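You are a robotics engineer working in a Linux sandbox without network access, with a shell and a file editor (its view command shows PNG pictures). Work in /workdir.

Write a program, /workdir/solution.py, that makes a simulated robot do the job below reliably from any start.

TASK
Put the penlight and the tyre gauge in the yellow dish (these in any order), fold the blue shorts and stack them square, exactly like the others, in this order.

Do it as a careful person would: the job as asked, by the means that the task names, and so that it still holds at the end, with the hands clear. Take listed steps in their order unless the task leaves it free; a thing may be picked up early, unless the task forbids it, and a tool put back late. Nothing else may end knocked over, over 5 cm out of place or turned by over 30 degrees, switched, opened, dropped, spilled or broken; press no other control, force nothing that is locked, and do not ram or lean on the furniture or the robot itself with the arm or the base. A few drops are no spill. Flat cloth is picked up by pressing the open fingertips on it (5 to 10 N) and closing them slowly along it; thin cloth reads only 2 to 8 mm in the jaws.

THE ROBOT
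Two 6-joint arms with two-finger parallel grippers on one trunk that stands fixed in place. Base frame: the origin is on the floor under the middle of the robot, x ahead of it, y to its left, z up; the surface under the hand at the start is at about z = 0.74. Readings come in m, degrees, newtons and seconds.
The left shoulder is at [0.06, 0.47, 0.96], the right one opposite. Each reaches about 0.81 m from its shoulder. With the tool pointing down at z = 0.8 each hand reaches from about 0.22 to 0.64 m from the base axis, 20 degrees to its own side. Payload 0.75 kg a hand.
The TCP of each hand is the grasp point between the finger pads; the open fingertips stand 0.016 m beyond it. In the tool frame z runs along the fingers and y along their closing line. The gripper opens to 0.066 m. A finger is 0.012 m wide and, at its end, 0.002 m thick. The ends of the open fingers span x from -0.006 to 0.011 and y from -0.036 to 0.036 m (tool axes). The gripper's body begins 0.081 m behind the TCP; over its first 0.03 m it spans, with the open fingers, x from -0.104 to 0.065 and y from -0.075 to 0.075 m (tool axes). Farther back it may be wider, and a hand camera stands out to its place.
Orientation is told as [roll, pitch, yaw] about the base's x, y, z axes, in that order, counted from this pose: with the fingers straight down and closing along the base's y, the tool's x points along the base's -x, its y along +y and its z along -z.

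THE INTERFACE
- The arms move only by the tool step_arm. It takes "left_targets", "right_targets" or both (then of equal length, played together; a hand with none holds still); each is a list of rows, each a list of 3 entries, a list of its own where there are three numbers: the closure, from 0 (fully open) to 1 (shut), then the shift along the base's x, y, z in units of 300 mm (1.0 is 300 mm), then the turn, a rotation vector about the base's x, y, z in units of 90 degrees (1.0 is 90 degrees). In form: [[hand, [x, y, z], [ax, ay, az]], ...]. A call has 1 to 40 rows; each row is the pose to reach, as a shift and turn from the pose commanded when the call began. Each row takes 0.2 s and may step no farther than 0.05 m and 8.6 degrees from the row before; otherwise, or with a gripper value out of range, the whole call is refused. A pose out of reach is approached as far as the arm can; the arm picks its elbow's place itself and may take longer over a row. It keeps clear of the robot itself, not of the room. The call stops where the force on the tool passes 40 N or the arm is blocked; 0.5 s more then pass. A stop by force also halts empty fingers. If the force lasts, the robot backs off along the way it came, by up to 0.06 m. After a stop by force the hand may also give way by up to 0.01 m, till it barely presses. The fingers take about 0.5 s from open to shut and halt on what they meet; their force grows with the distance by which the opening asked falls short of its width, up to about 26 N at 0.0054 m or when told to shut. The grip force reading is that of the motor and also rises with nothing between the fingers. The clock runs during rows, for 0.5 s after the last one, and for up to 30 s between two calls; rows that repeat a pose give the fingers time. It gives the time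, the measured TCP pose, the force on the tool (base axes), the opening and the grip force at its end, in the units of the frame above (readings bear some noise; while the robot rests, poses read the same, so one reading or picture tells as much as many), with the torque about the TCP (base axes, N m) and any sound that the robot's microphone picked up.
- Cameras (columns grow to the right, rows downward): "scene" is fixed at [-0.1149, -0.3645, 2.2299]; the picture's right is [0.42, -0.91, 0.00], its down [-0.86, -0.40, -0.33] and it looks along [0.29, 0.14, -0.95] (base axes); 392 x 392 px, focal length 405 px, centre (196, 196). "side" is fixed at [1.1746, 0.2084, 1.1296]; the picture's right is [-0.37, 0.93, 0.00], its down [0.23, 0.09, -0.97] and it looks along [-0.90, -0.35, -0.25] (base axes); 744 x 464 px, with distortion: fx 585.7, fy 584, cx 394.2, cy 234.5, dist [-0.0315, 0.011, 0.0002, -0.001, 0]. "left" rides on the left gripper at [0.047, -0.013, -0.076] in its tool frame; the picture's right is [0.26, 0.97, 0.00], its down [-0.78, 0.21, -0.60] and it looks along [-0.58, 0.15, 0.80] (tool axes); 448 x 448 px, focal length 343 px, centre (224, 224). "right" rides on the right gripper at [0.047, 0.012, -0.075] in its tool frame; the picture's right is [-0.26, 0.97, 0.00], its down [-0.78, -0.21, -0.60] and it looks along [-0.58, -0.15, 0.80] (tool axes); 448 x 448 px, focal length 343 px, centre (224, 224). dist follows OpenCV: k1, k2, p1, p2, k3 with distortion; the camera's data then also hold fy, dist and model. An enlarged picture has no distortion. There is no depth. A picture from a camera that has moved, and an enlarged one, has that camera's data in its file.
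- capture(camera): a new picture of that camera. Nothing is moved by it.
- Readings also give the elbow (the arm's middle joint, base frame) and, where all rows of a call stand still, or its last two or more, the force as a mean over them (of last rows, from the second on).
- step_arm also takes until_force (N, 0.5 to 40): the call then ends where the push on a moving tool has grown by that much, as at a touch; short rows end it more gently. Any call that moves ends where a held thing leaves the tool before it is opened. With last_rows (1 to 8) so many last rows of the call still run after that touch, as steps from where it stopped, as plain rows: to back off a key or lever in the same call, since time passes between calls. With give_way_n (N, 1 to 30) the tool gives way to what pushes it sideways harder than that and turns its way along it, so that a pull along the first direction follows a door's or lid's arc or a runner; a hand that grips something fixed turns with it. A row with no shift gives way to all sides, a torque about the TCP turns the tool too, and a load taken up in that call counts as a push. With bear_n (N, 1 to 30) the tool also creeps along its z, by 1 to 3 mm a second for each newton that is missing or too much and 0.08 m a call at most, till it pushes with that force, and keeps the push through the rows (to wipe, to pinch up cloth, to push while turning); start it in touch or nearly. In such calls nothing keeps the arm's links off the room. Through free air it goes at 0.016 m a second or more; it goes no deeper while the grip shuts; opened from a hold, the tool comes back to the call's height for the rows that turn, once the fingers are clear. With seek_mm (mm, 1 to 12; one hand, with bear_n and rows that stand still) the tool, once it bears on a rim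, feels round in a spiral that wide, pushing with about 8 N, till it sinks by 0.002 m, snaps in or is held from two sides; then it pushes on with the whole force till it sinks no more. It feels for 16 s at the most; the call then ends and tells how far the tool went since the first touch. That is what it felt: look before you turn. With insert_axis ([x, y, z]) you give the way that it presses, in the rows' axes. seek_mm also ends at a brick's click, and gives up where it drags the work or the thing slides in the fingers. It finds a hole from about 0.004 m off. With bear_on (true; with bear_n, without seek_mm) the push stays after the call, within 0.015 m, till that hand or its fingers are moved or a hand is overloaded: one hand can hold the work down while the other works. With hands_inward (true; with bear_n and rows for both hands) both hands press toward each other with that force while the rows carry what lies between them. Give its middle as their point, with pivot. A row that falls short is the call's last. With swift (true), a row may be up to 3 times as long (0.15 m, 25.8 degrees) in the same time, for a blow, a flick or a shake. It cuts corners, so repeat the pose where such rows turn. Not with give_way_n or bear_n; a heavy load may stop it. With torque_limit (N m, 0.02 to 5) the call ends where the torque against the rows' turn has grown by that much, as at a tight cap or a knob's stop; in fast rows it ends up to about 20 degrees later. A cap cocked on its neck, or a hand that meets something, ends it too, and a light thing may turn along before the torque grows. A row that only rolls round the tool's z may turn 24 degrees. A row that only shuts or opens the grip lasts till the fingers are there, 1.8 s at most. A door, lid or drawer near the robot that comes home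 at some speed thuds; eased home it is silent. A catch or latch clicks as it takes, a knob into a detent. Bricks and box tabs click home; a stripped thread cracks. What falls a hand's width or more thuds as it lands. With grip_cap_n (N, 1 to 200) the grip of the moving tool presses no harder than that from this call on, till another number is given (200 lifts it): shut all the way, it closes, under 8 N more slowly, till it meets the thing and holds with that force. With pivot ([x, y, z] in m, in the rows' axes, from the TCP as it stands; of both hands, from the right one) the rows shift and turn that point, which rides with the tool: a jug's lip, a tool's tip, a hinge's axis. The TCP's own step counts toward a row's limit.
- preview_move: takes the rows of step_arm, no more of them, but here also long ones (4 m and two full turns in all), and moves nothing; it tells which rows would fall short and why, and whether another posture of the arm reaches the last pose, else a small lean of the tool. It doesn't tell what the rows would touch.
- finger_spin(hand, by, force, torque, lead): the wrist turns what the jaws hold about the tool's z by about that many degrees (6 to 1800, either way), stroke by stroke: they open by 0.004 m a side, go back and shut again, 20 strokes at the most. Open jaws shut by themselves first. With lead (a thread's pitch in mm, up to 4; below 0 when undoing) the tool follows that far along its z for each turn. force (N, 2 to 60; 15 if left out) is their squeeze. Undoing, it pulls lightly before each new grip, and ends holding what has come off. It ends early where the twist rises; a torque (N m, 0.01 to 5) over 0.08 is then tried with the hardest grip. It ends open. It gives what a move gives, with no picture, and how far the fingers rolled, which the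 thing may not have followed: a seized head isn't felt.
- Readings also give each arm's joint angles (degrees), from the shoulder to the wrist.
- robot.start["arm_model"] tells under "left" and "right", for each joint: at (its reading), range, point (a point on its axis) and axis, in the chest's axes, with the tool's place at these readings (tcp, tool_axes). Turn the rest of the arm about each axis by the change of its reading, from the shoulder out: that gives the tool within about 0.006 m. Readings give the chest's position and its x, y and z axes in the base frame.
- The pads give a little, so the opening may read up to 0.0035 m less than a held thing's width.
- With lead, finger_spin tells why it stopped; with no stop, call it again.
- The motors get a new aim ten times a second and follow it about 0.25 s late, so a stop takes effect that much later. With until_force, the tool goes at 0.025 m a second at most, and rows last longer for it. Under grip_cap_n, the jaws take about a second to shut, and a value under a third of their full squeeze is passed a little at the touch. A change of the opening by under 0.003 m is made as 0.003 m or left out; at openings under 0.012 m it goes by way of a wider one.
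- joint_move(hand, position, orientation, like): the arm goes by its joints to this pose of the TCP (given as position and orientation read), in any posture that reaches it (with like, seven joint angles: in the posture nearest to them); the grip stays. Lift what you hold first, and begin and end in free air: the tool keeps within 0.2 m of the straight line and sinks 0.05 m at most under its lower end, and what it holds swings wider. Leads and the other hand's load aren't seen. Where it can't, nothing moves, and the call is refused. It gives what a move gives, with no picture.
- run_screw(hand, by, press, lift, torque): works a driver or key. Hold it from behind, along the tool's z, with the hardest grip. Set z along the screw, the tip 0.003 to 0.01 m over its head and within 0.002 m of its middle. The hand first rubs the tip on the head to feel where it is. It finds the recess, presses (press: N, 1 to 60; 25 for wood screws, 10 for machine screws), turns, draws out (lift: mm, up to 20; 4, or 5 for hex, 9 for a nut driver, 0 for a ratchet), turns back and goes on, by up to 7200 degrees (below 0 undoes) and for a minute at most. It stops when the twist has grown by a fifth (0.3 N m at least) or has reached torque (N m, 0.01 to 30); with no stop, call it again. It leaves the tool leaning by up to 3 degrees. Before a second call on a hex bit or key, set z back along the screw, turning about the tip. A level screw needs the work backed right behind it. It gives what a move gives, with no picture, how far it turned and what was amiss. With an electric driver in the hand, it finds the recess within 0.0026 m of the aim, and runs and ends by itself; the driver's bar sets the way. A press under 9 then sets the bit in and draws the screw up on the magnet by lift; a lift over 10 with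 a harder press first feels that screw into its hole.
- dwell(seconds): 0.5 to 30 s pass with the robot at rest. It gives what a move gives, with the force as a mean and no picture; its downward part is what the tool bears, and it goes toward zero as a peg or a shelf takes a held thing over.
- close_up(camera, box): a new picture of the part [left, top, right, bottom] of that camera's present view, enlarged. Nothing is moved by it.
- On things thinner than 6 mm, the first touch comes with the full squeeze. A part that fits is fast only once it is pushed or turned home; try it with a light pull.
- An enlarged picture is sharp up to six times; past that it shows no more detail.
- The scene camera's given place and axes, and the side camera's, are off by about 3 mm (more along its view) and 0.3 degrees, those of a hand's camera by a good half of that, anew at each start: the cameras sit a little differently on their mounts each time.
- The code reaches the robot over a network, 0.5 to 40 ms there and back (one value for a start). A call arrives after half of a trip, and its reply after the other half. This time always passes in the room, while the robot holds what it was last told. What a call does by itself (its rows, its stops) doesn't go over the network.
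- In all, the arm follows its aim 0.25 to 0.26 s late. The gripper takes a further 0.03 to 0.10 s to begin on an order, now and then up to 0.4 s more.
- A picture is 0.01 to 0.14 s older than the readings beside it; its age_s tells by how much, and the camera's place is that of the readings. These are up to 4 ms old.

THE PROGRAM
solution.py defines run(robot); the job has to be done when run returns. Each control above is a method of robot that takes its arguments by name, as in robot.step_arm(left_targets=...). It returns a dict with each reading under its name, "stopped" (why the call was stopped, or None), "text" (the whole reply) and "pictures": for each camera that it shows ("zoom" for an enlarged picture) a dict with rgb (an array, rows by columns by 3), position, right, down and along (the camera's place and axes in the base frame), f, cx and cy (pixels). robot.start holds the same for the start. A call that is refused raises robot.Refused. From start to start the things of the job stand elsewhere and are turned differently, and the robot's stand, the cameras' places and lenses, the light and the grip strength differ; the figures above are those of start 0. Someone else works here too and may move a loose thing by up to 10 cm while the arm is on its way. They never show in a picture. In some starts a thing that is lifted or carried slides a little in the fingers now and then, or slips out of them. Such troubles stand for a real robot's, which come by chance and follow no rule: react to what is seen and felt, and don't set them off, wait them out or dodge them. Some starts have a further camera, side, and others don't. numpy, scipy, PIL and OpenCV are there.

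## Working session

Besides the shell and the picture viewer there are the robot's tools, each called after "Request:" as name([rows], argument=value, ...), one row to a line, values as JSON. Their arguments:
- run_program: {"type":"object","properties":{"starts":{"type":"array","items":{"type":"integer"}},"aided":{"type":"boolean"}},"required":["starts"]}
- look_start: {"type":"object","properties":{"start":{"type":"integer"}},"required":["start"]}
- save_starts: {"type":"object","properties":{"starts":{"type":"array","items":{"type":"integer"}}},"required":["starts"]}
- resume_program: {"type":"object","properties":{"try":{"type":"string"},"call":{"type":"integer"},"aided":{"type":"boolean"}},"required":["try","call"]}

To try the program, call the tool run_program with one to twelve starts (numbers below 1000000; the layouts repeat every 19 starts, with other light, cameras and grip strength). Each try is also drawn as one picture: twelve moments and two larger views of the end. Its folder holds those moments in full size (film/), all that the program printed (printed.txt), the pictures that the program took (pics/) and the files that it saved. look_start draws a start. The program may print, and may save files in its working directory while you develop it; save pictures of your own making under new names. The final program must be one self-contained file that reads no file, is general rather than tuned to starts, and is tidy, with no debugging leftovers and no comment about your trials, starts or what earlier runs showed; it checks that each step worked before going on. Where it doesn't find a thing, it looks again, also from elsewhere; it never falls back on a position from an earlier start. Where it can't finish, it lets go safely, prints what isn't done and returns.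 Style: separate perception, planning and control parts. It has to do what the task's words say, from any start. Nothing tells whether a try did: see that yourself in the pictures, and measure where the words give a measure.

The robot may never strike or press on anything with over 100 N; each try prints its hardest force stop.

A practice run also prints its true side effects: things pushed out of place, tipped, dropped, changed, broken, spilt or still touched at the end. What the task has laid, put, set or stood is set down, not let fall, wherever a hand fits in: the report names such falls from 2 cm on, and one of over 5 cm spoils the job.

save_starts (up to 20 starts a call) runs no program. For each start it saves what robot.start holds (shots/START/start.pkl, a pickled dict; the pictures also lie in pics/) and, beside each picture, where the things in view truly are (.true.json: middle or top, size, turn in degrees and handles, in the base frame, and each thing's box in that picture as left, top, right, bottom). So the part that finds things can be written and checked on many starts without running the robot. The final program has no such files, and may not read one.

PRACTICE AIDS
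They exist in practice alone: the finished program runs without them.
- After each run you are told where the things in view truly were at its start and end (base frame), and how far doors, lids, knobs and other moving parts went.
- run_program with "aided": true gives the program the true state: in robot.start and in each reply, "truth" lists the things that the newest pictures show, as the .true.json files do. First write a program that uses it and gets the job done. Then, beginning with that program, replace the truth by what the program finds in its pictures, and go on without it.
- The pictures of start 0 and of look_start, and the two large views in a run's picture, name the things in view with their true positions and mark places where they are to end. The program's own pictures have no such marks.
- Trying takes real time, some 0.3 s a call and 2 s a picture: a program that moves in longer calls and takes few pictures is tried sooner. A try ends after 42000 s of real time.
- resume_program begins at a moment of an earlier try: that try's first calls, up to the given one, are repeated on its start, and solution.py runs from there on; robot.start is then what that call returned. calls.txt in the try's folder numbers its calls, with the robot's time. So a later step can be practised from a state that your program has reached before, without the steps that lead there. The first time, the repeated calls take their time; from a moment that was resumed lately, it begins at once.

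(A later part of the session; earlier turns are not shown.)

```bash
cd /workdir; wc -l src/*.py; cat src/d_tshorts.py
```

```text
   323 src/a_geometry.py
   334 src/a_plans.py
   271 src/b_perception.py
   168 src/b_qcloth.py
   386 src/c_control.py
   259 src/d_things.py
   491 src/d_tshorts.py
   133 src/e_job.py
  2365 total


# ----------------------------------------------------------------------------
# The job: the shorts
# ----------------------------------------------------------------------------

WIDE_HOLD = {"left": -20, "right": 20}
TWO_LAYERS = 0.00315


class Spreader:
    """Gets the shorts from a heap, or from a fold gone wrong, to a hold on both ends of their waistband."""

    def __init__(self, workplace):
        self.workplace = workplace
        self.arms, self.hands, self.cameras = workplace.arms, workplace.hands, workplace.cameras
        self.front = workplace.table.front

    def take_waistband(self):
        """Hands the shorts on by their farthest corners till they trail from both legs, and then takes the waistband."""
        hands = self.hands
        for _ in range(6):
            self.take_first_corner()
            newest = self.take_lowest_corner()
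            by_legs, corner = self.draw_out()
            if corner:
                aside = TRAIL.local(corner.point)[1]
                newest = newest if aside * SIDE[newest] > 0.1 else OTHER[newest]
                hands.release([newest])
                self.pinch_tip(newest, corner)
                by_legs, _ = self.draw_out()
            if by_legs and self.take_waist_ends(self.draw_in()):
                return
            if hands.both_hold():
                self.hand_over(newest)
        raise Setback("the waistband is not found")

    def gather(self):
        """Leaves the cloth in one hand at most, and tells which."""
        arms, hands = self.arms, self.hands
        holding = list(filter(hands.holds_cloth, HANDS))
        if len(holding) == 2:
            self.hand_over("left")
        for hand in HANDS:
            if hand not in holding and not arms.is_parked(hand):
                hands.release([hand])
        arms.park()
        return holding[0] if holding else None

    def hand_over(self, keeper):
        """Lets the cloth hang from one hand, and frees the other where the cloth has little way to swing."""
        other, span, x = OTHER[keeper], self.hands.span(), self.front + 0.09
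        self.arms.carry({**reaching(keeper, (x, 0.09 * SIDE[keeper], TABLE + 0.6), 80),
                         **reaching(other, (x, (0.2 * span + 0.04) * SIDE[other], TABLE + 0.6 - 0.65 * span), 0)})
        self.arms.set_closure([other], closure_for(0.045), hold=2)
        self.arms.park([other])

    def take_anywhere(self, hand, point, ground):
        point = at(point, ground + 0.007)
        self.hands.hover({hand: Pinch(point, 0.0, 0.045, 90)}, height=0.08)
        if not self.hands.snatch(hand, point):
            raise Setback("the shorts are not caught")

    def pick_up(self):
        """Takes the loose shorts near their edge with the hand that reaches them better, and tells which."""
        view, cloth = self.workplace.look_at_shorts(self.workplace.find_shorts(), 0.4)
        points = view.points[view.grown(cloth, -0.025) & (view.points[..., 0] > self.front)]
        points = [point for point in points[::20] if not beside_wall(self.workplace.tray, point, 0.04)]
        hand, point = min(itertools.product(HANDS, points),
                          key=lambda choice: abs(distance(choice[1], SHOULDER[choice[0]]) - 0.45))
        self.take_anywhere(hand, point, TABLE)
        return hand

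    def raise_clear(self, hand):
        """Lifts the cloth straight up from where the hand holds it, and on till it hangs free."""
        arms = self.arms
        start = arms.position(hand)
        arms.carry({hand: (at(start, max(start[2], TABLE + 0.36)), yaw_of(arms.aim[hand].axes))})
        self.hands.tighten([hand])
        arms.carry(reaching(hand, (0.5, (0.25 if hand == "left" else -0.1), TABLE + 0.65), 60))

    def correction(self, hand, corner, say=0.5):
        """The say that a hovering hand's own camera has in where a corner lies."""
        seen = tip_near(self.cameras.hand_view(hand, corner, 0.07, TABLE + 0.01), corner)
        return say * at(seen.point - corner, 0) if seen else np.zeros(3)

    def pinch_tip(self, hand, tip):
        """Pinches a corner, after each miss a little deeper, or else takes the hand away."""
        for inset, say in ((0.017, 0.5), (0.021, 1.0), (0.03, 0.7)):
            point = at(tip.point + inset * tip.inward, TABLE + 0.004)
            if beside_wall(self.workplace.tray, point):
                break
            try:
                self.hands.hover({hand: Pinch(point, heading(tip.inward) + 35 * SIDE[hand], 0.045, 40)}, height=0.05)
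            except Setback:
                break
            if self.hands.snatch(hand, point + self.correction(hand, tip.point, say)):
                return
            self.hands.release([hand])
        self.arms.park([hand])

    # The first corner

    def take_first_corner(self):
        """Takes a corner of the shorts with the left hand, if it is known where one lies."""
        corner, self.workplace.loose_corner = self.workplace.loose_corner, None
        if corner is not None:
            self.take_corner_from_table(corner)
        elif not self.gather() and touches(self.workplace.tray, self.workplace.find_shorts(), 0.0):
            any(map(self.take_corner_from_tray, (False, True)))

    def take_corner_from_table(self, expected):
        """Pinches the outermost corner so narrowly that another stays out, should it lie beneath."""
        hands, inset = self.hands, 0.017
        hands.leave_lying()
        for thickest in (0.0046, 0.0046, 0.007):
            view, cloth = self.workplace.look_at_shorts(expected.origin, 0.2, cell=0.0015)
            tip = outermost_tip(cloth_tips(view, cloth, view.seen, 0.016), expected)
            if tip is None or touches(self.workplace.tray, tip.point + inset * tip.inward, 0.035):
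                break
            point = at(tip.point + inset * tip.inward, TABLE + 0.004)
            hands.hover({"left": Pinch(point, expected.angle + 90, 0.02 + inset, 40, (0.0,))}, height=0.05)
            caught = hands.snatch("left", point + self.correction("left", tip.point))
            if caught and self.arms.opening("left") < thickest:
                break
            inset += -0.006 if caught else 0.007
            hands.leave_lying()

    def take_corner_from_tray(self, by_hand):
        tray, z = self.workplace.look_at_tray(), TABLE + 0.012
        view = self.cameras.top_view(tray.frame.origin, 0.2, z, 0.0012)
        wall = tray.frame.world([(-0.1, tray.width / 2), (0, tray.width / 2)])
        if by_hand or not view.sample(view.framed, wall).all():
            view = self.workplace.view_by_hand(wall.mean(axis=0), 0.15, z)
        tips = cloth_tips(view, largest_patch(view.coloured("blue")), view.seen, 0.014)
        if not tips:
            return False
        corner = max(tips, key=lambda tip: tray.frame.local(tip.point) @ (-0.35, 1)).point
        inset = 0.026 * unit(tray.frame.world((0.02, 0.01)) - corner)
        self.hands.hover({"left": Pinch(at(corner + inset, z - 0.005), tray.frame.angle + 90, 0.045, 10)}, height=0.05)
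        seen = tip_near(self.cameras.hand_view("left", corner, 0.07, z), corner)
        if seen and not self.hands.snatch("left", at(seen.point + inset, z - 0.005)):
            self.hands.release(["left"])
        return self.hands.holds_cloth("left")

    # From corner to corner

    def take_lowest_corner(self):
        """Lets the shorts hang from one hand, tries to take their lowest corner with the other, and names that one."""
        holder = self.gather() or self.pick_up()
        if self.arms.position(holder)[2] < TABLE + 0.5:
            self.raise_clear(holder)
        tail = self.draw_out_tail(holder)
        if tail:
            self.pinch_tip(OTHER[holder], tail)
        else:
            self.put_down()
        return OTHER[holder]

    def spreads_wide(self):
        """Lifts both pinches, and tells whether the cloth lets them part wider than the shorts are long."""
        frame = Frame(np.array([self.front + 0.12, 0.0]), 0.0)
        self.arms.carry(*two_handed(frame, self.hands.span() / 2, [(0, 0.42)], WIDE_HOLD))
        self.hands.tighten(HANDS)
        return self.hands.stretch(0.6) > 0.55 and self.hands.both_hold()

    def brush(self, holder, x, height, twist):
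        """Sweeps the hanging shorts sideways over the table, and gives the end that trails or None."""
        side = SIDE[holder]
        start = -side * leftmost_reach(x, 0.585 if height > 0.5 else 0.63)
        self.arms.carry(reaching(holder, (x, start, TABLE + height + 0.18), 100, twist), hold=4)
        self.arms.carry(reaching(holder, (x, 0.3 * side, TABLE + height), 70, twist), step=0.035)
        view = self.cameras.top_view((x, 0.03 * side), 0.23, TABLE + 0.005, 0.0015)
        beneath = self.workplace.on_table(view) & (np.abs(view.points[..., 0] - x) < 0.13)
        return farthest_tip(view, self.workplace.beside_pile(view) & beneath, (0.0, -side))

    def draw_out_tail(self, holder):
        """Brushes the shorts ever lower till their lowest corner trails, and anew while that is folded under; gives it or None."""
        x, height, twists = max(0.36, self.workplace.table.near + 0.1), 0.55, [0, 45, -45, 0]
        while height > 0.1 and self.hands.holds_cloth(holder):
            tail = self.brush(holder, x, height, twists[0])
            if tail and tail.point[0] < self.front:
                x = min(x + 0.07, 0.51)
            elif tail and SIDE[holder] * tail.point[1] < 0.12 and distance(tail.point, SHOULDER[OTHER[holder]]) < 0.685:
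                twists.pop(0)
                if tail.sharpness > 0.655 or not twists:
                    return tail
                continue
            height -= 0.08
        return None

    def trail(self, stations, ground, line=TRAIL):
        self.hands.lay(two_handed(line, TRAIL_HALF_SPAN, stations, WIDE_HOLD, ground))

    def look_at_trail(self):
        return self.workplace.look_at_shorts(TRAIL.world((0.5, 0.02)), 0.38, cell=0.0015)

    def draw_out(self):
        """Draws the shorts away from the robot by two far corners; tells whether these are the legs', or else what trails."""
        if not (self.hands.both_hold() and self.spreads_wide()):
            return False, None
        self.trail(drawing_out(self.workplace.table), TABLE + 0.02)
        view, cloth = self.look_at_trail()
        if trails_broadly(view, cloth):
            return True, None
        if view.points[cloth][:, 0].min() < self.front + 0.01:
            self.trail([(TRAIL_END, 0.22), (TRAIL_END, 0.04)], TABLE + 0.02)
            view, cloth = self.look_at_trail()
        return False, trailing_corner(view, cloth, self.front)

    def draw_in(self):
        """Draws the shorts towards the robot by their legs, lets go and gives the waistband's ends or None."""
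        self.trail(drawing_in(self.workplace.table), TABLE, trail_past(self.workplace.tray))
        hold = self.hands.fingertips("left")
        self.hands.release(HANDS)
        ends = waistband_ends(*self.look_at_trail())
        if ends is None:
            self.workplace.loose_corner = Frame(hold[:2] + (0, 0.02), -90.0)
        return ends

    def take_waist_ends(self, ends):
        """Pinches the waistband across both side seams and lifts it; tells whether it hangs taut between the hands."""
        if ends is None or beside_wall(self.workplace.tray, ends["left"], 0.02):
            return False
        hands, angle = self.hands, frame_between(ends).angle
        inward = {hand: -SIDE[hand] * left_of(direction(angle)) for hand in HANDS}
        points = {hand: at(ends[hand] + 0.006 * inward[hand] - 0.02 * direction(angle), TABLE + 0.004) for hand in HANDS}
        hands.hover({hand: Pinch(points[hand], angle + 90, 0.04, 10) for hand in HANDS}, height=0.05)
        points = {hand: points[hand] + self.correction(hand, ends[hand]) for hand in HANDS}
        if not hands.pinch(points, 0.002, {hand: 0.008 * inward[hand] for hand in HANDS}) and not hands.both_hold():
            return False
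        self.arms.carry({hand: ((0.46, 0.15 * SIDE[hand], TABLE + 0.56), WIDE_HOLD[hand]) for hand in HANDS})
        hands.tighten(HANDS)
        return 0.3 < hands.stretch(0.395) < 0.385 and hands.both_hold()

    # Out of the way

    def take_off_pile(self):
        """Moves the shorts from the pile's top, or from near it, to the left, and keeps hold of them."""
        if self.gather() == "right":
            self.put_down()
        if not self.hands.holds_cloth("left"):
            try:
                self.take_anywhere("left", self.workplace.find_shorts(), TABLE)
            except Setback:
                self.take_anywhere("left", self.workplace.pile.world((0.09, -0.07)), PILE_TOP)
        self.raise_clear("left")
        self.arms.carry(*(reaching("left", (self.front + 0.16, y, TABLE + height), lean)
                          for y, height, lean in ((0.22, 0.6, 60), (0.3, 0.05, 0))))

    def put_down(self):
        """Lays what is held in the middle of the table, well away from its edge."""
        hand = self.gather()
        if hand:
            self.raise_clear(hand)
            if self.arms.carry(*(reaching(hand, (self.front + ahead, y * SIDE[hand], TABLE + height), lean)
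                                 for ahead, y, height, lean in ((0.14, 0.05, 0.6, 80), (0.24, 0.12, 0.05, 0)))):
                self.hands.release([hand])


class Folder:
    """Lays the shorts out from their waistband, folds them twice and stacks them."""

    def __init__(self, workplace):
        self.workplace = workplace
        self.arms, self.hands, self.cameras = workplace.arms, workplace.hands, workplace.cameras
        self.near, self.front = workplace.table.near, workplace.table.front

    def note_corner(self, frame, point, way):
        """Remembers where an end of the waistband lies and which way it runs, in case the folding has to begin anew."""
        self.workplace.loose_corner = Frame(frame.world(point), frame.angle + way)

    # Folding lengthwise

    def look_at_hems(self):
        view, cloth = self.workplace.look_at_shorts((self.front + 0.2, FOLDING_LINE), z=TABLE + 0.005)
        return view, cloth, inner_hem_corners(view, cloth, Frame(np.array([self.front + 0.05, FOLDING_LINE]), 180.0))

    def lay_flat(self):
        """Draws the shorts out on the table till their legs end side by side; gives the frame between the waistband's ends."""
        frame, half = Frame(np.array([0.0, FOLDING_LINE]), 0.0), self.hands.span() / 2
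        edge, room = self.near + 0.01, room_ahead(frame, half, FAR_REACH - 0.015)
        for again in range(3):
            if again:
                self.arms.carry(*two_handed(frame, half, [(0.55, LENGTH + 0.1)], WIDE_HOLD))
            self.hands.lay(two_handed(frame, half, outward_lay(edge, room), WIDE_HOLD))
            corners = self.look_at_hems()[2]
            if corners is None or corners[:, 0].mean() > 0.42 + 0.01 * again:
                edge -= 0.015
            elif corners[:, 0].min() < self.near + 0.008:
                edge += 0.015
            elif np.ptp(corners[:, 0]) < 0.035 + 0.01 * again:
                waist = frame_between(self.hands.holds())
                self.hands.release(HANDS)
                self.note_corner(waist, (-0.015, half), -90)
                return waist
        raise Setback("the shorts do not lie flat")

    def hover_at_hems(self, corners, leg):
        """Brings the right hand over the legs' inner corners, closing along their hems as far as its reach allows."""
        point = hem_pinch(corners, leg, DOWN)
        skew = np.clip(np.degrees(np.arctan2(corners[0, 0] - corners[1, 0], 0.06)), -15, 15)
        line = max(90 + skew, np.interp(distance(point, SHOULDER["right"]), (0.605, 0.685, 0.72), (60, 105, 125)))
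        self.hands.hover({"right": Pinch(point, line + 8 * abs(leg), FULL_OPENING, 10)}, 90, 0.06)

    def refind_hems(self, corners, play):
        """Holds the right hand far enough behind the legs' inner corners to see them, and gives them as seen."""
        middle = corners.mean(axis=0)
        place = self.hands.tool_place("right", at(middle + (0.018, 0), TABLE + 0.058))
        room = body_corners(place, self.arms.aim["right"].axes)[:, 0].min() - PLATFORM_EDGE
        self.arms.move({"right": Goal(place - (min(room, 0.035), 0, 0), closure=0.0)})
        return refind_hem_corners(self.cameras.hand_view("right", middle, 0.12, TABLE + 0.005), corners, play)

    def take_hems(self, corners):
        """Pinches the inner corners of both legs together, first closing the gap between them."""
        arms, hands = self.arms, self.hands
        misses, side, former_gap, levelled_for = 0, 1, np.inf, None
        self.hover_at_hems(corners, 0)
        for attempt in range(11):
            corners = self.refind_hems(corners, 0.035 if attempt else 0.06)
            gap = corners[1, 1] - corners[0, 1]
            if gap > former_gap - 0.005:
                side, levelled_for = -side, None
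            leg = side if gap > 0.05 else 0
            level = leg != levelled_for or not hands.reaches("right", hem_pinch(corners, leg, DOWN))
            if level:
                self.hover_at_hems(corners, leg)
            point, former_gap, levelled_for = hem_pinch(corners, leg, arms.axes("right")), gap, leg
            if gap > (0.022 if attempt < 5 or attempt % 2 else 0.045):
                corners = self.close_gap(corners, point, leg, level)
            elif hands.pinch({"right": point}, TWO_LAYERS, lift=0.04, level=level):
                return
            else:
                hands.put_back({"right": point}, {"right": closure_for(0.05)})
                misses, former_gap, levelled_for = misses + 1, np.inf, None
                if misses == 4:
                    break
        raise Setback("the legs' ends are not caught")

    def close_gap(self, corners, point, leg, level):
        """Draws the left leg's end (1), the right one's (-1) or both (0) to the middle; tells where they should be now."""
        arms, hands = self.arms, self.hands
        opening = max(FULL_OPENING + 0.008 - np.ptp(corners[:, 1]), 0.025)
        hands.press({"right": point}, level=level)
        arms.set_closure(["right"], closure_for(opening))
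        arms.settle({"right": hands.tool_place("right", point) + 0.04 * UP}, 0.02)
        return corners + np.outer((min(1 - leg, 1), max(-1 - leg, -1)), (0, (FULL_OPENING - opening) / 2))

    def take_waist_middle(self, edge, angle, pleat):
        """Pinches both layers in the waistband's middle, and lifts a pleat out of the shorts."""
        arms, hands, ahead = self.arms, self.hands, direction(angle)
        point = at(edge - max(0.035, 1.25 * (distance(edge, SHOULDER["left"]) - 0.7)) * ahead, TABLE + 0.004)
        hands.hover({"left": Pinch(point, angle + 90, 0.045, 20)}, 90, height=0.06)
        for again in range(5):
            if hands.pinch({"left": point}, TWO_LAYERS, level=not again):
                hands.tighten(["left"])
                arms.carry({"left": (point + min(0.04 + 0.9 * pleat, 0.15) * UP, yaw_of(arms.aim["left"].axes))}, step=0.03)
                if arms.opening("left") > TWO_LAYERS:
                    return
            # The lower layer lags behind, so the upper one is set back onto it.
            point -= at(0.016 * ahead, 0)
            hands.put_back({"left": point}, {"left": closure_for(0.045)})
        raise Setback("the waistband's middle is not caught")

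    def take_centre_line(self, waist):
        view, cloth, corners = self.look_at_hems()
        if corners is None:
            raise Setback("the shorts do not lie flat")
        edge = edge_point(view, cloth, waist, (-0.08, 0), 0, 0.12)
        self.take_waist_middle(edge, waist.angle, max(LENGTH - 0.02 - distance(edge, corners.mean(axis=0)), 0.0))
        self.take_hems(corners)

    def halve(self, waist):
        """Lifts the flat shorts by their centre line and lays them down doubled, across the table."""
        arms, hands = self.arms, self.hands
        self.take_centre_line(waist)
        self.workplace.loose_corner = None
        yaws = {hand: wrapped(yaw_of(arms.aim[hand].axes) + 90) for hand in HANDS}
        lay = strip_place(self.workplace.table)
        arms.carry(*(two_handed(Frame(np.array([x, FOLDING_LINE - 0.02]), angle), half, [(0, height)], yaws)[0]
                     for x, angle, half, height in ((0.43, -70, 0.16, 0.27), (0.45, -35, 0.18, 0.33), (0.5, 0, 0.19, 0.37))))
        half = hands.stretch(0.45) / 2
        hands.lay(two_handed(lay, half, inward_lay(0.285, min(0.455, room_ahead(lay, half, 0.745))), yaws))
        hands.release(HANDS)
        self.note_corner(lay, (0.17, half + 0.013), 180)

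    # Folding across

    def take_cross_fold(self):
        """Pinches all layers of the halved shorts at both ends of the second fold."""
        view, cloth = self.workplace.look_at_shorts((self.front + 0.13, 0.0))
        strip, misfit = measure_strip(view, cloth)
        if misfit > 0.0085:
            raise Setback("the shorts are not halved neatly")
        along, slant = cross_fold({along: strip_edge(view, cloth, strip, along, 1) for along in (0.36, 0.4, 0.44)})
        points = {}
        # Farther out the left fingers have to lean back, so that their pads grip behind their tips.
        for hand, inset in (("left", np.interp(strip.origin[0], (0.28, 0.36), (0.026, 0.032))), ("right", 0.043)):
            across = strip_edge(view, cloth, strip, along, -SIDE[hand]) + SIDE[hand] * inset
            points[hand] = at(strip.world((along + slant * (across - 0.135), across)), TABLE + 0.007)
        line = frame_between(points).angle
        self.hands.hover({hand: Pinch(points[hand], line, FULL_OPENING, 0) for hand in HANDS}, -90, height=0.05)
        deeper = {hand: -0.012 * SIDE[hand] * left_of(direction(line)) for hand in HANDS}
        if not self.hands.pinch(points, 0.004, deeper, lift=0.06, force=18.0, tug=True):
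            raise Setback("the cross fold is not caught")

    def held_line(self):
        """The frame between the hands, half their distance, and their yaws in that frame."""
        frame = frame_between(self.hands.holds())
        return frame, self.hands.span() / 2, {hand: yaw_of(self.arms.aim[hand].axes) - frame.angle for hand in HANDS}

    def fold_across(self):
        """Lifts the halved shorts by the cross fold and lays them down doubled, without letting go."""
        self.take_cross_fold()
        self.workplace.loose_corner = None
        held, half, yaws = self.held_line()
        self.arms.carry(*(two_handed(Frame(held.origin + (ahead, 0), angle), half, [(0, height)], yaws)[0]
                          for ahead, angle, height in ((0, 90, 0.2), (0.015, 75, 0.31), (0.045, 45, 0.33), (0.09, 0, 0.34))))
        half = self.hands.stretch(0.26) / 2
        lay = Frame(np.array([max(self.near + 0.02, 0.3), 0.01]), 0.0)
        self.hands.lay(two_handed(lay, half, inward_lay(0.265, min(0.435, room_ahead(lay, half, 0.745))), yaws))

    def set_aside(self, stacking):
        """Slides the folded shorts to the left, where the left hand keeps its hold, and checks them."""
        _, half, yaws = self.held_line()
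        aside = waiting_place(self.workplace.table, stacking, half)
        self.arms.carry(*two_handed(aside, half, [(0, self.arms.aim["right"].position[2] - TABLE), (0, 0.03)], yaws), step=0.03)
        hold = self.hands.fingertips("right")
        self.hands.release(["right"])
        self.note_corner(aside, (0.225, -0.058), 90)
        return self.check_pack(aside, hold)

    def check_pack(self, aside, hold):
        """The rectangle round the folded shorts, and where the right hand can take them again."""
        view, cloth = self.workplace.look_at_shorts(aside.world((0.1, 0)), 0.26, TABLE + 0.015, 0.0015)
        arm = (view.warmth() < 0.4 * self.workplace.warmth) & ~view.coloured("blue") & self.workplace.on_table(view)
        pack, misfit = measure_pack(view, cloth, view.grown(view.grown(arm, -0.004), 0.006), aside.angle)
        if misfit > 0.012 or not (0.256 < pack.length < 0.3 and 0.292 < pack.width < 0.335):
            raise Setback("the shorts are not folded neatly")
        edge = edge_point(view, cloth, pack.frame, pack.frame.local(hold) + (0.03, 0), 180)
        return pack, edge + 0.016 * direction(pack.frame.angle)

    # Stacking

    def lay_on_pile(self, pack, hold):
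        """Lifts the folded shorts by their fold and lays them on the pile; tells where they were let go."""
        hands, pile = self.hands, self.workplace.pile
        ahead, point = direction(pack.frame.angle), at(hold, TABLE + 0.008)
        left = hands.fingertips("left")
        hands.hover({"right": Pinch(point, pack.frame.angle, 0.056, 35)}, height=0.05)
        if not hands.pinch({"right": point}, 0.0042, {"right": 0.005 * ahead}):
            raise Setback("the folded shorts are not caught")
        self.workplace.loose_corner = None
        goals = {hand: pile.world(STACK.frame.world(pack.frame.local(place) + LAYING_DRIFT))
                 for hand, place in (("left", left), ("right", hold + 0.01 * ahead))}
        held, half, yaws = self.held_line()
        self.arms.carry(*two_handed(held, half, [(0.02, 0.1), (0.05, 0.25), (0.05, 0.34)], yaws))
        self.arms.carry(*two_handed(frame_between(goals), half, [(0.15, 0.37)], yaws))
        return self.lay_hanging(goals, yaws)

    def lay_hanging(self, goals, yaws):
        """Lays the hanging shorts on the pile so that the hands end at their goals; tells where they let go."""
        hands, angle = self.hands, frame_between(goals).angle
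        half = hands.stretch(0.26) / 2 - 0.002
        lay = Frame(Frame(goals["left"], angle).world((0, -half)), angle)
        room = room_ahead(lay, half, 0.745)
        places = two_handed(lay, half, [(min(ahead, room), height) for ahead, height in PILE_LAY], yaws, PILE_TOP + 0.006)
        hands.lay(places)
        self.arms.settle({hand: place[0] for hand, place in places[-1].items()}, 0.005)
        holds = hands.holds()
        hands.release(HANDS)
        return holds

    def correction(self, pack):
        """The shift that the stacked shorts need, or None if they lie square; a small pack may stand out less on one side."""
        self.arms.park()
        pile = self.workplace.pile
        overhang = measure_overhang(self.cameras.top_view(pile.world(PILE_MIDDLE), 0.27, PILE_TOP + 0.006, 0.0015), pile, STACK)
        allowed = np.minimum(0.014, 0.027 + np.array([pack.length - STACK.length, pack.width - STACK.width]))
        return None if (overhang < allowed).all() else turned(0.6 * np.subtract(*overhang.clip(0)), pile.angle)

    def lay_again(self, holds, shift):
        """Peels the stacked shorts off the pile by the places where they were let go, and lays them down shifted."""
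        line = frame_between(holds).angle
        points = {hand: at(hold[:2] - 0.008 * direction(line), PILE_TOP + 0.008) for hand, hold in holds.items()}
        self.hands.hover({hand: Pinch(points[hand], line, 0.056, 35) for hand in HANDS}, height=0.05)
        if not self.hands.pinch(points, 0.0042, {hand: 0.005 * direction(line) for hand in HANDS}):
            raise Setback("the stacked shorts are not caught")
        held, half, yaws = self.held_line()
        self.arms.carry(*two_handed(held, half, PILE_LIFT, yaws, PILE_TOP), step=0.035)
        return self.lay_hanging({hand: hold[:2] + shift for hand, hold in holds.items()}, yaws)
```

```bash
cd /workdir; cat src/d_things.py src/e_job.py; cat dev/base.py dev/final.sh dev/mk.sh dev/ed.py
```

```text
# ----------------------------------------------------------------------------
# The job: finding things, and the rigid ones
# ----------------------------------------------------------------------------

class Workplace:
    """The robot at the table, and where things were last seen."""

    def __init__(self, robot):
        self.arms = Arms(robot)
        self.hands = Hands(self.arms)
        self.arms.park()
        self.cameras = Cameras(robot, self.arms)
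        self.survey = self.cameras.overview()
        self.top, self.warmth = table_patch(self.survey)
        xs, ys = self.survey.points[self.top].T
        near = np.percentile(xs, 0.2) + 0.005
        self.table = Table(near, left=np.percentile(ys, 99.8), right=np.percentile(ys, 0.2), front=max(near + 0.025, 0.26))
        self.last_seen = {}
        self.tray = None
        self.pile = None
        self.loose_corner = None

    def on_table(self, view):
        return self.survey.sample(self.top, view.behind(self.survey.z))

    def look_for(self, name):
        """Finds a small thing, first where it was last and then all over the table."""
        patch = largest_patch(self.survey.coloured(LOOKS[name].colour) & self.top)
        hint = self.last_seen.get(name, self.survey.points[patch].mean(axis=0) if patch.any() else None)
        tiles = [(self.table.near + x, self.table.left - y) for x in (0.2, 0.55) for y in (0.3, 0.7, 1.1)]
        looks = [(self.look_from_above, hint, 0.16), (self.look_by_hand, hint, 0.2)] if hint is not None else []
        looks += [(look, tile, 0.3) for look in (self.look_from_above, self.look_by_hand) for tile in tiles]
        for look, centre, half in looks:
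            box = look(name, centre, half)
            if box:
                self.last_seen[name] = box.frame.origin
                return box
        raise Setback(f"the {name} is not to be seen")

    def look_from_above(self, name, centre, half):
        self.arms.park()
        view = self.cameras.top_view(centre, half, TABLE + LOOKS[name].height)
        return find_thing(view, name, self.on_table(view))

    def look_by_hand(self, name, centre, half):
        view = self.view_by_hand(centre, half, TABLE + LOOKS[name].height)
        return find_thing(view, name, self.on_table(view))

    def view_by_hand(self, centre, half, z):
        hand = "left" if centre[1] > 0 else "right"
        position = at((np.clip(centre[0], 0.28, 0.42), centre[1]), TABLE + 0.12 + half)
        self.arms.park([other for other in HANDS if other != hand])
        self.arms.travel({hand: Goal(position, tool_axes(0.0, 18.0, 180.0), 0.0)})
        return self.cameras.hand_view(hand, centre, half, z, half / 150)

    def look_at_tray(self):
        """Finds the tray: where it is expected, or else as the largest grey patch on the left."""
        self.arms.park()
        for search in (self.tray is None, True):
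            if search:
                view = self.cameras.overview()
                grey = view.grown(self.top & view.seen & (view.warmth() < 0.6 * self.warmth), -0.04)
                grey = largest_patch(grey & (view.points[..., 1] > self.table.left - 0.6))
                if not grey.any():
                    continue
            centre = view.points[grey].mean(axis=0) if search else self.tray.frame.origin
            view = self.cameras.top_view(centre, 0.27, TABLE + TRAY_HEIGHT)
            box = find_tray(view, self.warmth, self.on_table(view), self.tray)
            if box:
                self.tray = box
                return box
        raise Setback("the tray is not to be seen")

    def look_at_pile(self, expected=None):
        """Finds the pile: where it is expected, or else as the largest blue patch that is not in the tray."""
        self.arms.park()
        expected = expected or self.pile
        if expected:
            centre = expected.world(PILE_MIDDLE)
        else:
            view = self.cameras.overview()
            patch = largest_patch(view.coloured("blue") & self.top & ~view.within(self.tray.frame.origin, 0.22))
            if view.area(patch) < 0.02:
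                raise Setback("the pile is not to be seen")
            centre = view.points[patch].mean(axis=0)
        view = self.cameras.top_view(centre, 0.27, PILE_TOP)
        mask = largest_patch(view.coloured("blue") & view.grown(self.on_table(view), 0.06) & view.within(centre, 0.26))
        face = view.top_face(mask, PILE_TOP - TABLE - 0.01)
        angle = expected.angle if expected else 0.0
        frame, misfit = fit_garment(view, face, FOLDED, (angle - 20, angle, angle + 20))
        if misfit > 0.02:
            raise Setback("the pile is not to be seen")
        self.pile, self.pile_view, self.pile_mask = frame, view, mask
        return frame

    def ground(self, point):
        return PILE_TOP if self.pile_view.sample(self.pile_mask, point) else TABLE

    def beside_pile(self, view):
        """What shows of the shorts in a scene view; against the pile they do not."""
        pile = self.pile_view.sample(self.pile_view.grown(self.pile_mask, 0.004), view.behind(self.pile_view.z))
        return view.coloured("blue") & ~pile

    def look_at_shorts(self, centre, half=0.33, z=TABLE + 0.01, cell=0.002):
        self.arms.park()
        view = self.cameras.top_view(centre, half, z, cell)
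        cloth = largest_patch(self.beside_pile(view) & view.grown(self.on_table(view), 0.01))
        if view.area(cloth) < 0.01:
            raise Setback("the shorts are not where they should be")
        return view, cloth

    def find_shorts(self):
        """The middle of the shorts, wherever they lie on the table."""
        self.arms.park()
        for _ in range(2):
            view = self.cameras.overview()
            cloth = largest_patch(view.grown(self.beside_pile(view) & self.top, -0.01))
            if view.area(cloth) > 0.004:
                return view.points[cloth].mean(axis=0)
        raise Setback("the shorts are not to be seen")


class Tidier:
    """Puts the small things in the dish and shifts the tray."""

    def __init__(self, workplace):
        self.workplace = workplace
        self.arms, self.hands, self.cameras = workplace.arms, workplace.hands, workplace.cameras

    def put_in_dish(self, name, other):
        """Works on until the thing is seen in the dish; the left hand passes on what the right cannot reach."""
        for _ in range(8):
            thing, dish, neighbour = map(self.workplace.look_for, (name, "dish", other))
            if lies_in(thing, dish):
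                return
            hand = picking_hand(thing)
            if thing.frame.origin[0] < PLATFORM_EDGE + 0.055:
                self.hands.push(hand, *raking(thing.frame.origin), tips_first=False)
            elif self.pick_up(hand, name, thing.frame):
                relay = relay_place(self.workplace.table, self.workplace.tray, neighbour)
                if hand == "left":
                    self.set_down(hand, relay)
                else:
                    self.lay_in(name, dish, place_in_dish(dish, neighbour), relay)
            self.workplace.last_seen[name] = self.arms.position(hand)[:2]
        raise Setback(f"the {name} does not get into the dish")

    def pick_up(self, hand, name, frame):
        ground = self.workplace.ground(frame.origin)
        for _ in range(3):
            self.hands.hover({hand: Pinch(at(frame.origin, ground), frame.angle + 90, 0.052, 45)}, height=0.06, setback=0.025)
            seen = find_thing(self.cameras.hand_view(hand, frame.origin, 0.16, ground + LOOKS[name].height), name)
            if seen is None:
                return False
            moved = distance(seen.frame.origin, frame.origin) > 0.022 or abs(wrapped(seen.frame.angle - frame.angle, 180)) > 12
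            frame = seen.frame
            if not moved:
                break
        if not moved and self.hands.lower(hand, at(frame.origin, ground)) < 0.012:
            self.hands.shut([hand])
            if self.hands.holds_thing(hand):
                self.arms.shift({hand: 0.05 * UP}, step=0.025)
                if self.hands.holds_thing(hand):
                    return True
        self.hands.let_go(hand)
        return False

    def carry(self, hand, frame, rise=0.0):
        """Carries the held thing low over the table to a place, and tells whether it is still held."""
        arms, point = self.arms, at(frame.origin, TABLE + 0.045 + rise)
        axes, cost = pinch_options(hand, point, frame.angle + 90, 0, tilt=tilt_of(arms.axes(hand)))
        axes = arms.orient({hand: point}, {hand: (axes, cost + 0.06 * angle_between(axes, arms.axes(hand)))})[hand]
        goal = Goal(point - FINGERTIP * axes[:, 2], axes)
        points = way_past(self.workplace.tray, arms.aim[hand].position, goal.position)
        poses = poses_along(hand, arms.aim[hand], goal, points, TABLE + 0.05 + rise + FINGERTIP)
        if arms.move(*({hand: pose} for pose in poses)) and self.hands.holds_thing(hand):
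            return True
        if self.hands.holds_thing(hand):
            self.hands.lower(hand, at(arms.position(hand), TABLE + 0.004))
        self.hands.let_go(hand)
        return False

    def set_down(self, hand, frame):
        if self.carry(hand, frame):
            self.hands.lower(hand, at(frame.origin, TABLE + 0.003))
            self.hands.let_go(hand, 0.025)

    def carry_to_dish(self, name, frame):
        """Carries the held thing low over the dish; higher over its rim only if it has swung down in the fingers."""
        before = self.cameras.held_patch("right", name)
        if not self.carry("right", Frame(frame.origin + (0, 0.13), frame.angle)):
            return False
        rise = 0.03 * (likeness(before, self.cameras.held_patch("right", name)) < 0.7)
        self.arms.shift({"right": rise * UP})
        return self.carry("right", frame, rise)

    def lay_in(self, name, dish, offset, relay):
        """Lays the held thing in the dish, or back on the table if the dish has gone."""
        for _ in range(3):
            if not self.carry_to_dish(name, Frame(dish.frame.world(offset), dish.frame.angle)):
                return
            view = self.cameras.hand_view("right", dish.frame.origin, 0.15, TABLE + LOOKS["dish"].height, 0.0015, True)
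            frame = refind_dish(view, dish)
            if frame is None:
                break
            along, across = dish.frame.local(frame.origin)
            if abs(along) < 0.045 and abs(across) < 0.02:
                self.hands.lower("right", at(dish.frame.world(offset + (0, across)), TABLE + 0.009))
                return self.hands.let_go("right")
            dish = dish._replace(frame=frame)
        self.set_down("right", relay)

    def slide_tray(self, goal):
        """Slides the tray to a place by one of its walls."""
        arms, hands = self.arms, self.hands
        for attempt in range(5):
            tray = self.workplace.look_at_tray()
            if distance(tray.frame.origin, goal.origin) < 0.02 + 0.005 * attempt and abs(tray.frame.angle - goal.angle) < 18:
                return
            hold, line = tray_hold(tray, goal)
            wall = at(tray.frame.world(hold), TABLE + TRAY_HEIGHT - 0.018)
            hands.hover({"left": Pinch(wall, tray.frame.angle + line, 0.036 + 0.007 * attempt, 0)}, height=0.06)
            if hands.lower("left", wall) < 0.01:
                hands.shut(["left"])
                if arms.opening("left") > EMPTY:
                    hands.slide("left", at(goal.world(hold) - wall[:2], 0.003), goal.angle - tray.frame.angle)
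                    self.workplace.tray = tray._replace(frame=goal)
            hands.let_go("left", 0.025)
        raise Setback("the tray does not slide to its place")

    def slide_pile(self, goal, tolerance):
        """Drags the pile to a place with a fingertip, for as long as that brings it closer."""
        workplace, dish = self.workplace, self.workplace.look_for("dish")
        for _ in range(7):
            offset = pile_offset(workplace.pile, goal)
            if offset < tolerance:
                return
            self.hands.drag("right", [at(point, PILE_TOP) for point in plan_drag(workplace.pile, goal, dish)])
            if pile_offset(workplace.look_at_pile(goal), goal) > offset - 0.004 and lies_near(workplace.pile, goal, 0.04, 20):
                return
        if not lies_near(workplace.pile, goal, 0.04, 25):
            raise Setback("the pile does not slide to its place")

    def push_stack(self, goal):
        """Pushes the pile by its sides, which leaves what lies on top alone, and learns where they touch the fingers."""
        workplace, dish, play = self.workplace, self.workplace.look_for("dish"), {}
        for _ in range(16):
            push = plan_push(workplace.pile, goal, dish)
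            if push is None:
                break
            end = push.start + (push.length + play.get(push.side, -0.008)) * push.way
            reached = self.hands.push(push.hand, at(push.start - PUSH_RUN_UP * push.way, PUSH_HEIGHT), at(end, PUSH_HEIGHT))
            pile = workplace.look_at_pile(Frame(workplace.pile.origin + push.length * push.way, workplace.pile.angle))
            moved = (pile.world(push.hold) - push.start) @ push.way
            play[push.side] = np.clip((reached[:2] - push.start) @ push.way - moved, -0.02, 0.02)
        if not lies_near(workplace.pile, goal, 0.04, 25):
            raise Setback("the pile does not get back to its place")


# ----------------------------------------------------------------------------
# The job as a whole
# ----------------------------------------------------------------------------

class Job:
    """Does the steps in their order, and leaves the pile and the tray where they were."""

    FOLDING_TRIES = 20
    # Seconds of real time after which the folding is not begun anew.
    PATIENCE = 22000.0

    def __init__(self, robot):
        self.began = time.monotonic()
        self.workplace = Workplace(robot)
        self.tidier = Tidier(self.workplace)
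        self.spreader = Spreader(self.workplace)
        self.folder = Folder(self.workplace)
        self.tray_home = self.workplace.look_at_tray().frame
        self.pile_home = self.workplace.look_at_pile()
        self.pile_fetched = False
        self.stacked = False

    def steps(self):
        return [
            ("the penlight is not in the dish", lambda: self.tidier.put_in_dish("penlight", "tyre gauge")),
            ("the tyre gauge is not in the dish", lambda: self.tidier.put_in_dish("tyre gauge", "penlight")),
            ("the shorts are not folded and stacked", self.fold_and_stack),
            ("the pile is not back in its place", self.return_pile),
            ("the tray is not back in its place", self.return_tray),
            ("the dish does not hold both things at the end", self.check_dish),
        ]

    def attempt(self, step):
        """Does a step, and gives the reason if it fails."""
        try:
            step()
        except (Setback, self.workplace.arms.robot.Refused) as failure:
            return str(failure)
        except (ValueError, IndexError):
            return "a picture does not show what it should"
        return None

    def fold_and_stack(self):
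        workplace = self.workplace
        self.tidier.slide_tray(tray_aside(workplace.table, workplace.look_at_tray()))
        dish = workplace.look_for("dish")
        aside, stacking = pile_aside(workplace.table, workplace.look_at_pile(), dish), stacking_place(workplace.table, dish)
        self.tidier.slide_pile(aside, 0.03)
        for tries_left in reversed(range(self.FOLDING_TRIES)):
            reason = self.attempt(self.fold) or self.attempt(lambda: self.stack(stacking))
            if reason is None:
                return
            last = not tries_left or time.monotonic() - self.began > self.PATIENCE
            if self.pile_fetched and not (last and self.stacked):
                self.make_room(aside)
            if last:
                self.spreader.put_down()
                raise Setback(reason)

    def fold(self):
        self.spreader.take_waistband()
        self.folder.halve(self.folder.lay_flat())
        self.folder.fold_across()

    def stack(self, stacking):
        """Brings the pile to where both hands reach over it, and lays the folded shorts on it till they lie square."""
        folder = self.folder
        pack, hold = folder.set_aside(stacking)
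        self.pile_fetched = True
        self.workplace.look_at_pile()
        self.tidier.slide_pile(stacking, 0.02)
        holds = folder.lay_on_pile(pack, hold)
        self.stacked = True
        for lays_left in reversed(range(3)):
            shift = folder.correction(pack)
            if shift is None:
                return
            if lays_left:
                holds = folder.lay_again(holds, shift)
        raise Setback("the shorts do not lie square on the pile")

    def make_room(self, aside):
        """Parts the shorts from the pile, and moves the pile out of their way again."""
        if self.workplace.loose_corner is None:
            self.spreader.take_off_pile()
        else:
            self.workplace.hands.leave_lying()
        self.stacked = False
        self.workplace.look_at_pile()
        self.tidier.slide_pile(aside, 0.03)
        self.pile_fetched = False

    def return_pile(self):
        self.workplace.look_at_pile()
        if self.stacked:
            self.tidier.push_stack(self.pile_home)
        else:
            self.tidier.slide_pile(self.pile_home, 0.025)

    def return_tray(self):
        if not self.stacked and not touches(self.workplace.tray, self.workplace.find_shorts(), 0.0):
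            raise Setback("the shorts lie in its way")
        self.tidier.slide_tray(self.tray_home)

    def check_dish(self):
        self.tidier.put_in_dish("penlight", "tyre gauge")
        self.tidier.put_in_dish("tyre gauge", "penlight")

    def clear_hands(self):
        """Sets down whatever is still held, and takes the hands away."""
        arms, hands = self.workplace.arms, self.workplace.hands
        for hand in HANDS:
            if arms.aim[hand].closure > 0.94:
                if arms.opening(hand) > EMPTY:
                    point = hands.fingertips(hand)
                    arms.shift({hand: (self.workplace.ground(point) + 0.02 - point[2]) * UP}, step=0.03)
                hands.let_go(hand, 0.02)
        arms.park()


def run(robot):
    try:
        job = Job(robot)
    except (Setback, robot.Refused) as failure:
        print(f"Nothing is done: {failure}.")
        return
    for shortcoming, step in job.steps():
        reason = job.attempt(step)
        job.attempt(job.clear_hands)
        if reason:
            print(f"Not done: {shortcoming} ({reason}).")
spy_on('tip_near','inner_hem_corners','refind_hem_corners','measure_strip','cross_fold','measure_pack','measure_overhang','outermost_tip','likeness','plan_drag','plan_push','stacking_place','farthest_tip','waistband_ends','trails_broadly','trailing_corner')
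def mark(cls,name,before=None,after=None):
    f=getattr(cls,name)
    def w(s,*a,**k):
        if before: log('STAGE',before)
        v=f(s,*a,**k)
        if after: log('STAGE',after,_show(v) if isinstance(v,(bool,np.bool_)) else '')
        return v
    setattr(cls,name,w)
mark(Job,'fold_and_stack','room'); mark(Spreader,'take_waistband','corner','hung'); mark(Spreader,'take_corner_from_table','retake','retaken'); mark(Spreader,'take_lowest_corner','tail'); mark(Spreader,'draw_out','trail'); mark(Spreader,'draw_in','drawin'); mark(Spreader,'take_waist_ends','ends','ended')
mark(Folder,'lay_flat','lay'); mark(Folder,'take_centre_line','flat','line')
mark(Folder,'halve',None,'halved'); mark(Folder,'check_pack','packed'); mark(Folder,'lay_on_pile','fetched','stacked'); mark(Job,'return_pile','push','pushed')
mark(Spreader,'take_off_pile','off'); mark(Folder,'lay_again','back','stacked'); mark(Spreader,'put_down','down'); mark(Job,'check_dish','end')
_att=Job.attempt
def attempt(s,step):
    def st():
        try: step()
        except (ValueError,IndexError):
            import traceback; log(traceback.format_exc()); raise
    v=_att(s,st)
    if v: log('SETBACK',v)
    return v
Job.attempt=attempt
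_lo=Folder.correction
def lo(s,pack):
    v=_lo(s,pack); log('   = correction',_show(v))
    if 'side' in s.arms.robot.start['pictures']: s.arms.robot.capture(camera='side')
    return v
Folder.correction=lo
_lp=Workplace.look_at_pile
def lp(s,*a):
    v=_lp(s,*a); log('   = pile',_show(v)); return v
Workplace.look_at_pile=lp
_st=Hands.stretch
def stretch(s,longest,pull=7.5):
    v=_st(s,longest,pull); log('   = span',longest,round(v,3))
    if longest in (0.395,): s.arms.robot.capture(camera='scene')
    return v
Hands.stretch=stretch
main=run
CAP=11500
_pl=Arms._play
def pl(s,*a):
    if time.time()-T0>CAP: raise KeyError('dev cap')
    return _pl(s,*a)
Arms._play=pl
_stack=Job.stack
def stack(s,x):
    _stack(s,x); log('STAGE square')
Job.stack=stack
#!/bin/bash
cd /workdir; cat src/a_geometry.py src/a_plans.py src/b_*.py src/c_control.py src/d_*.py src/e_job.py > solution.py; python3 -m py_compile solution.py
#!/bin/bash
cd /workdir; cat src/a_geometry.py src/a_plans.py src/b_*.py src/c_control.py src/d_*.py src/e_job.py dev/dbg.py dev/ids.py dev/$1 dev/wrap.py > solution.py; python3 -m py_compile solution.py
def sub(path,a,b,cnt=1):
    path='/workdir/src/'+path; s=open(path).read(); assert a in s,(path,a[:60]); open(path,'w').write(s.replace(a,b) if cnt==0 else s.replace(a,b,cnt))
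def between(path,a,b,new):
    path='/workdir/src/'+path; s=open(path).read(); i=s.index(a); j=s.index(b,i+1) if b else len(s); open(path,'w').write(s[:i]+new+s[j:])
```

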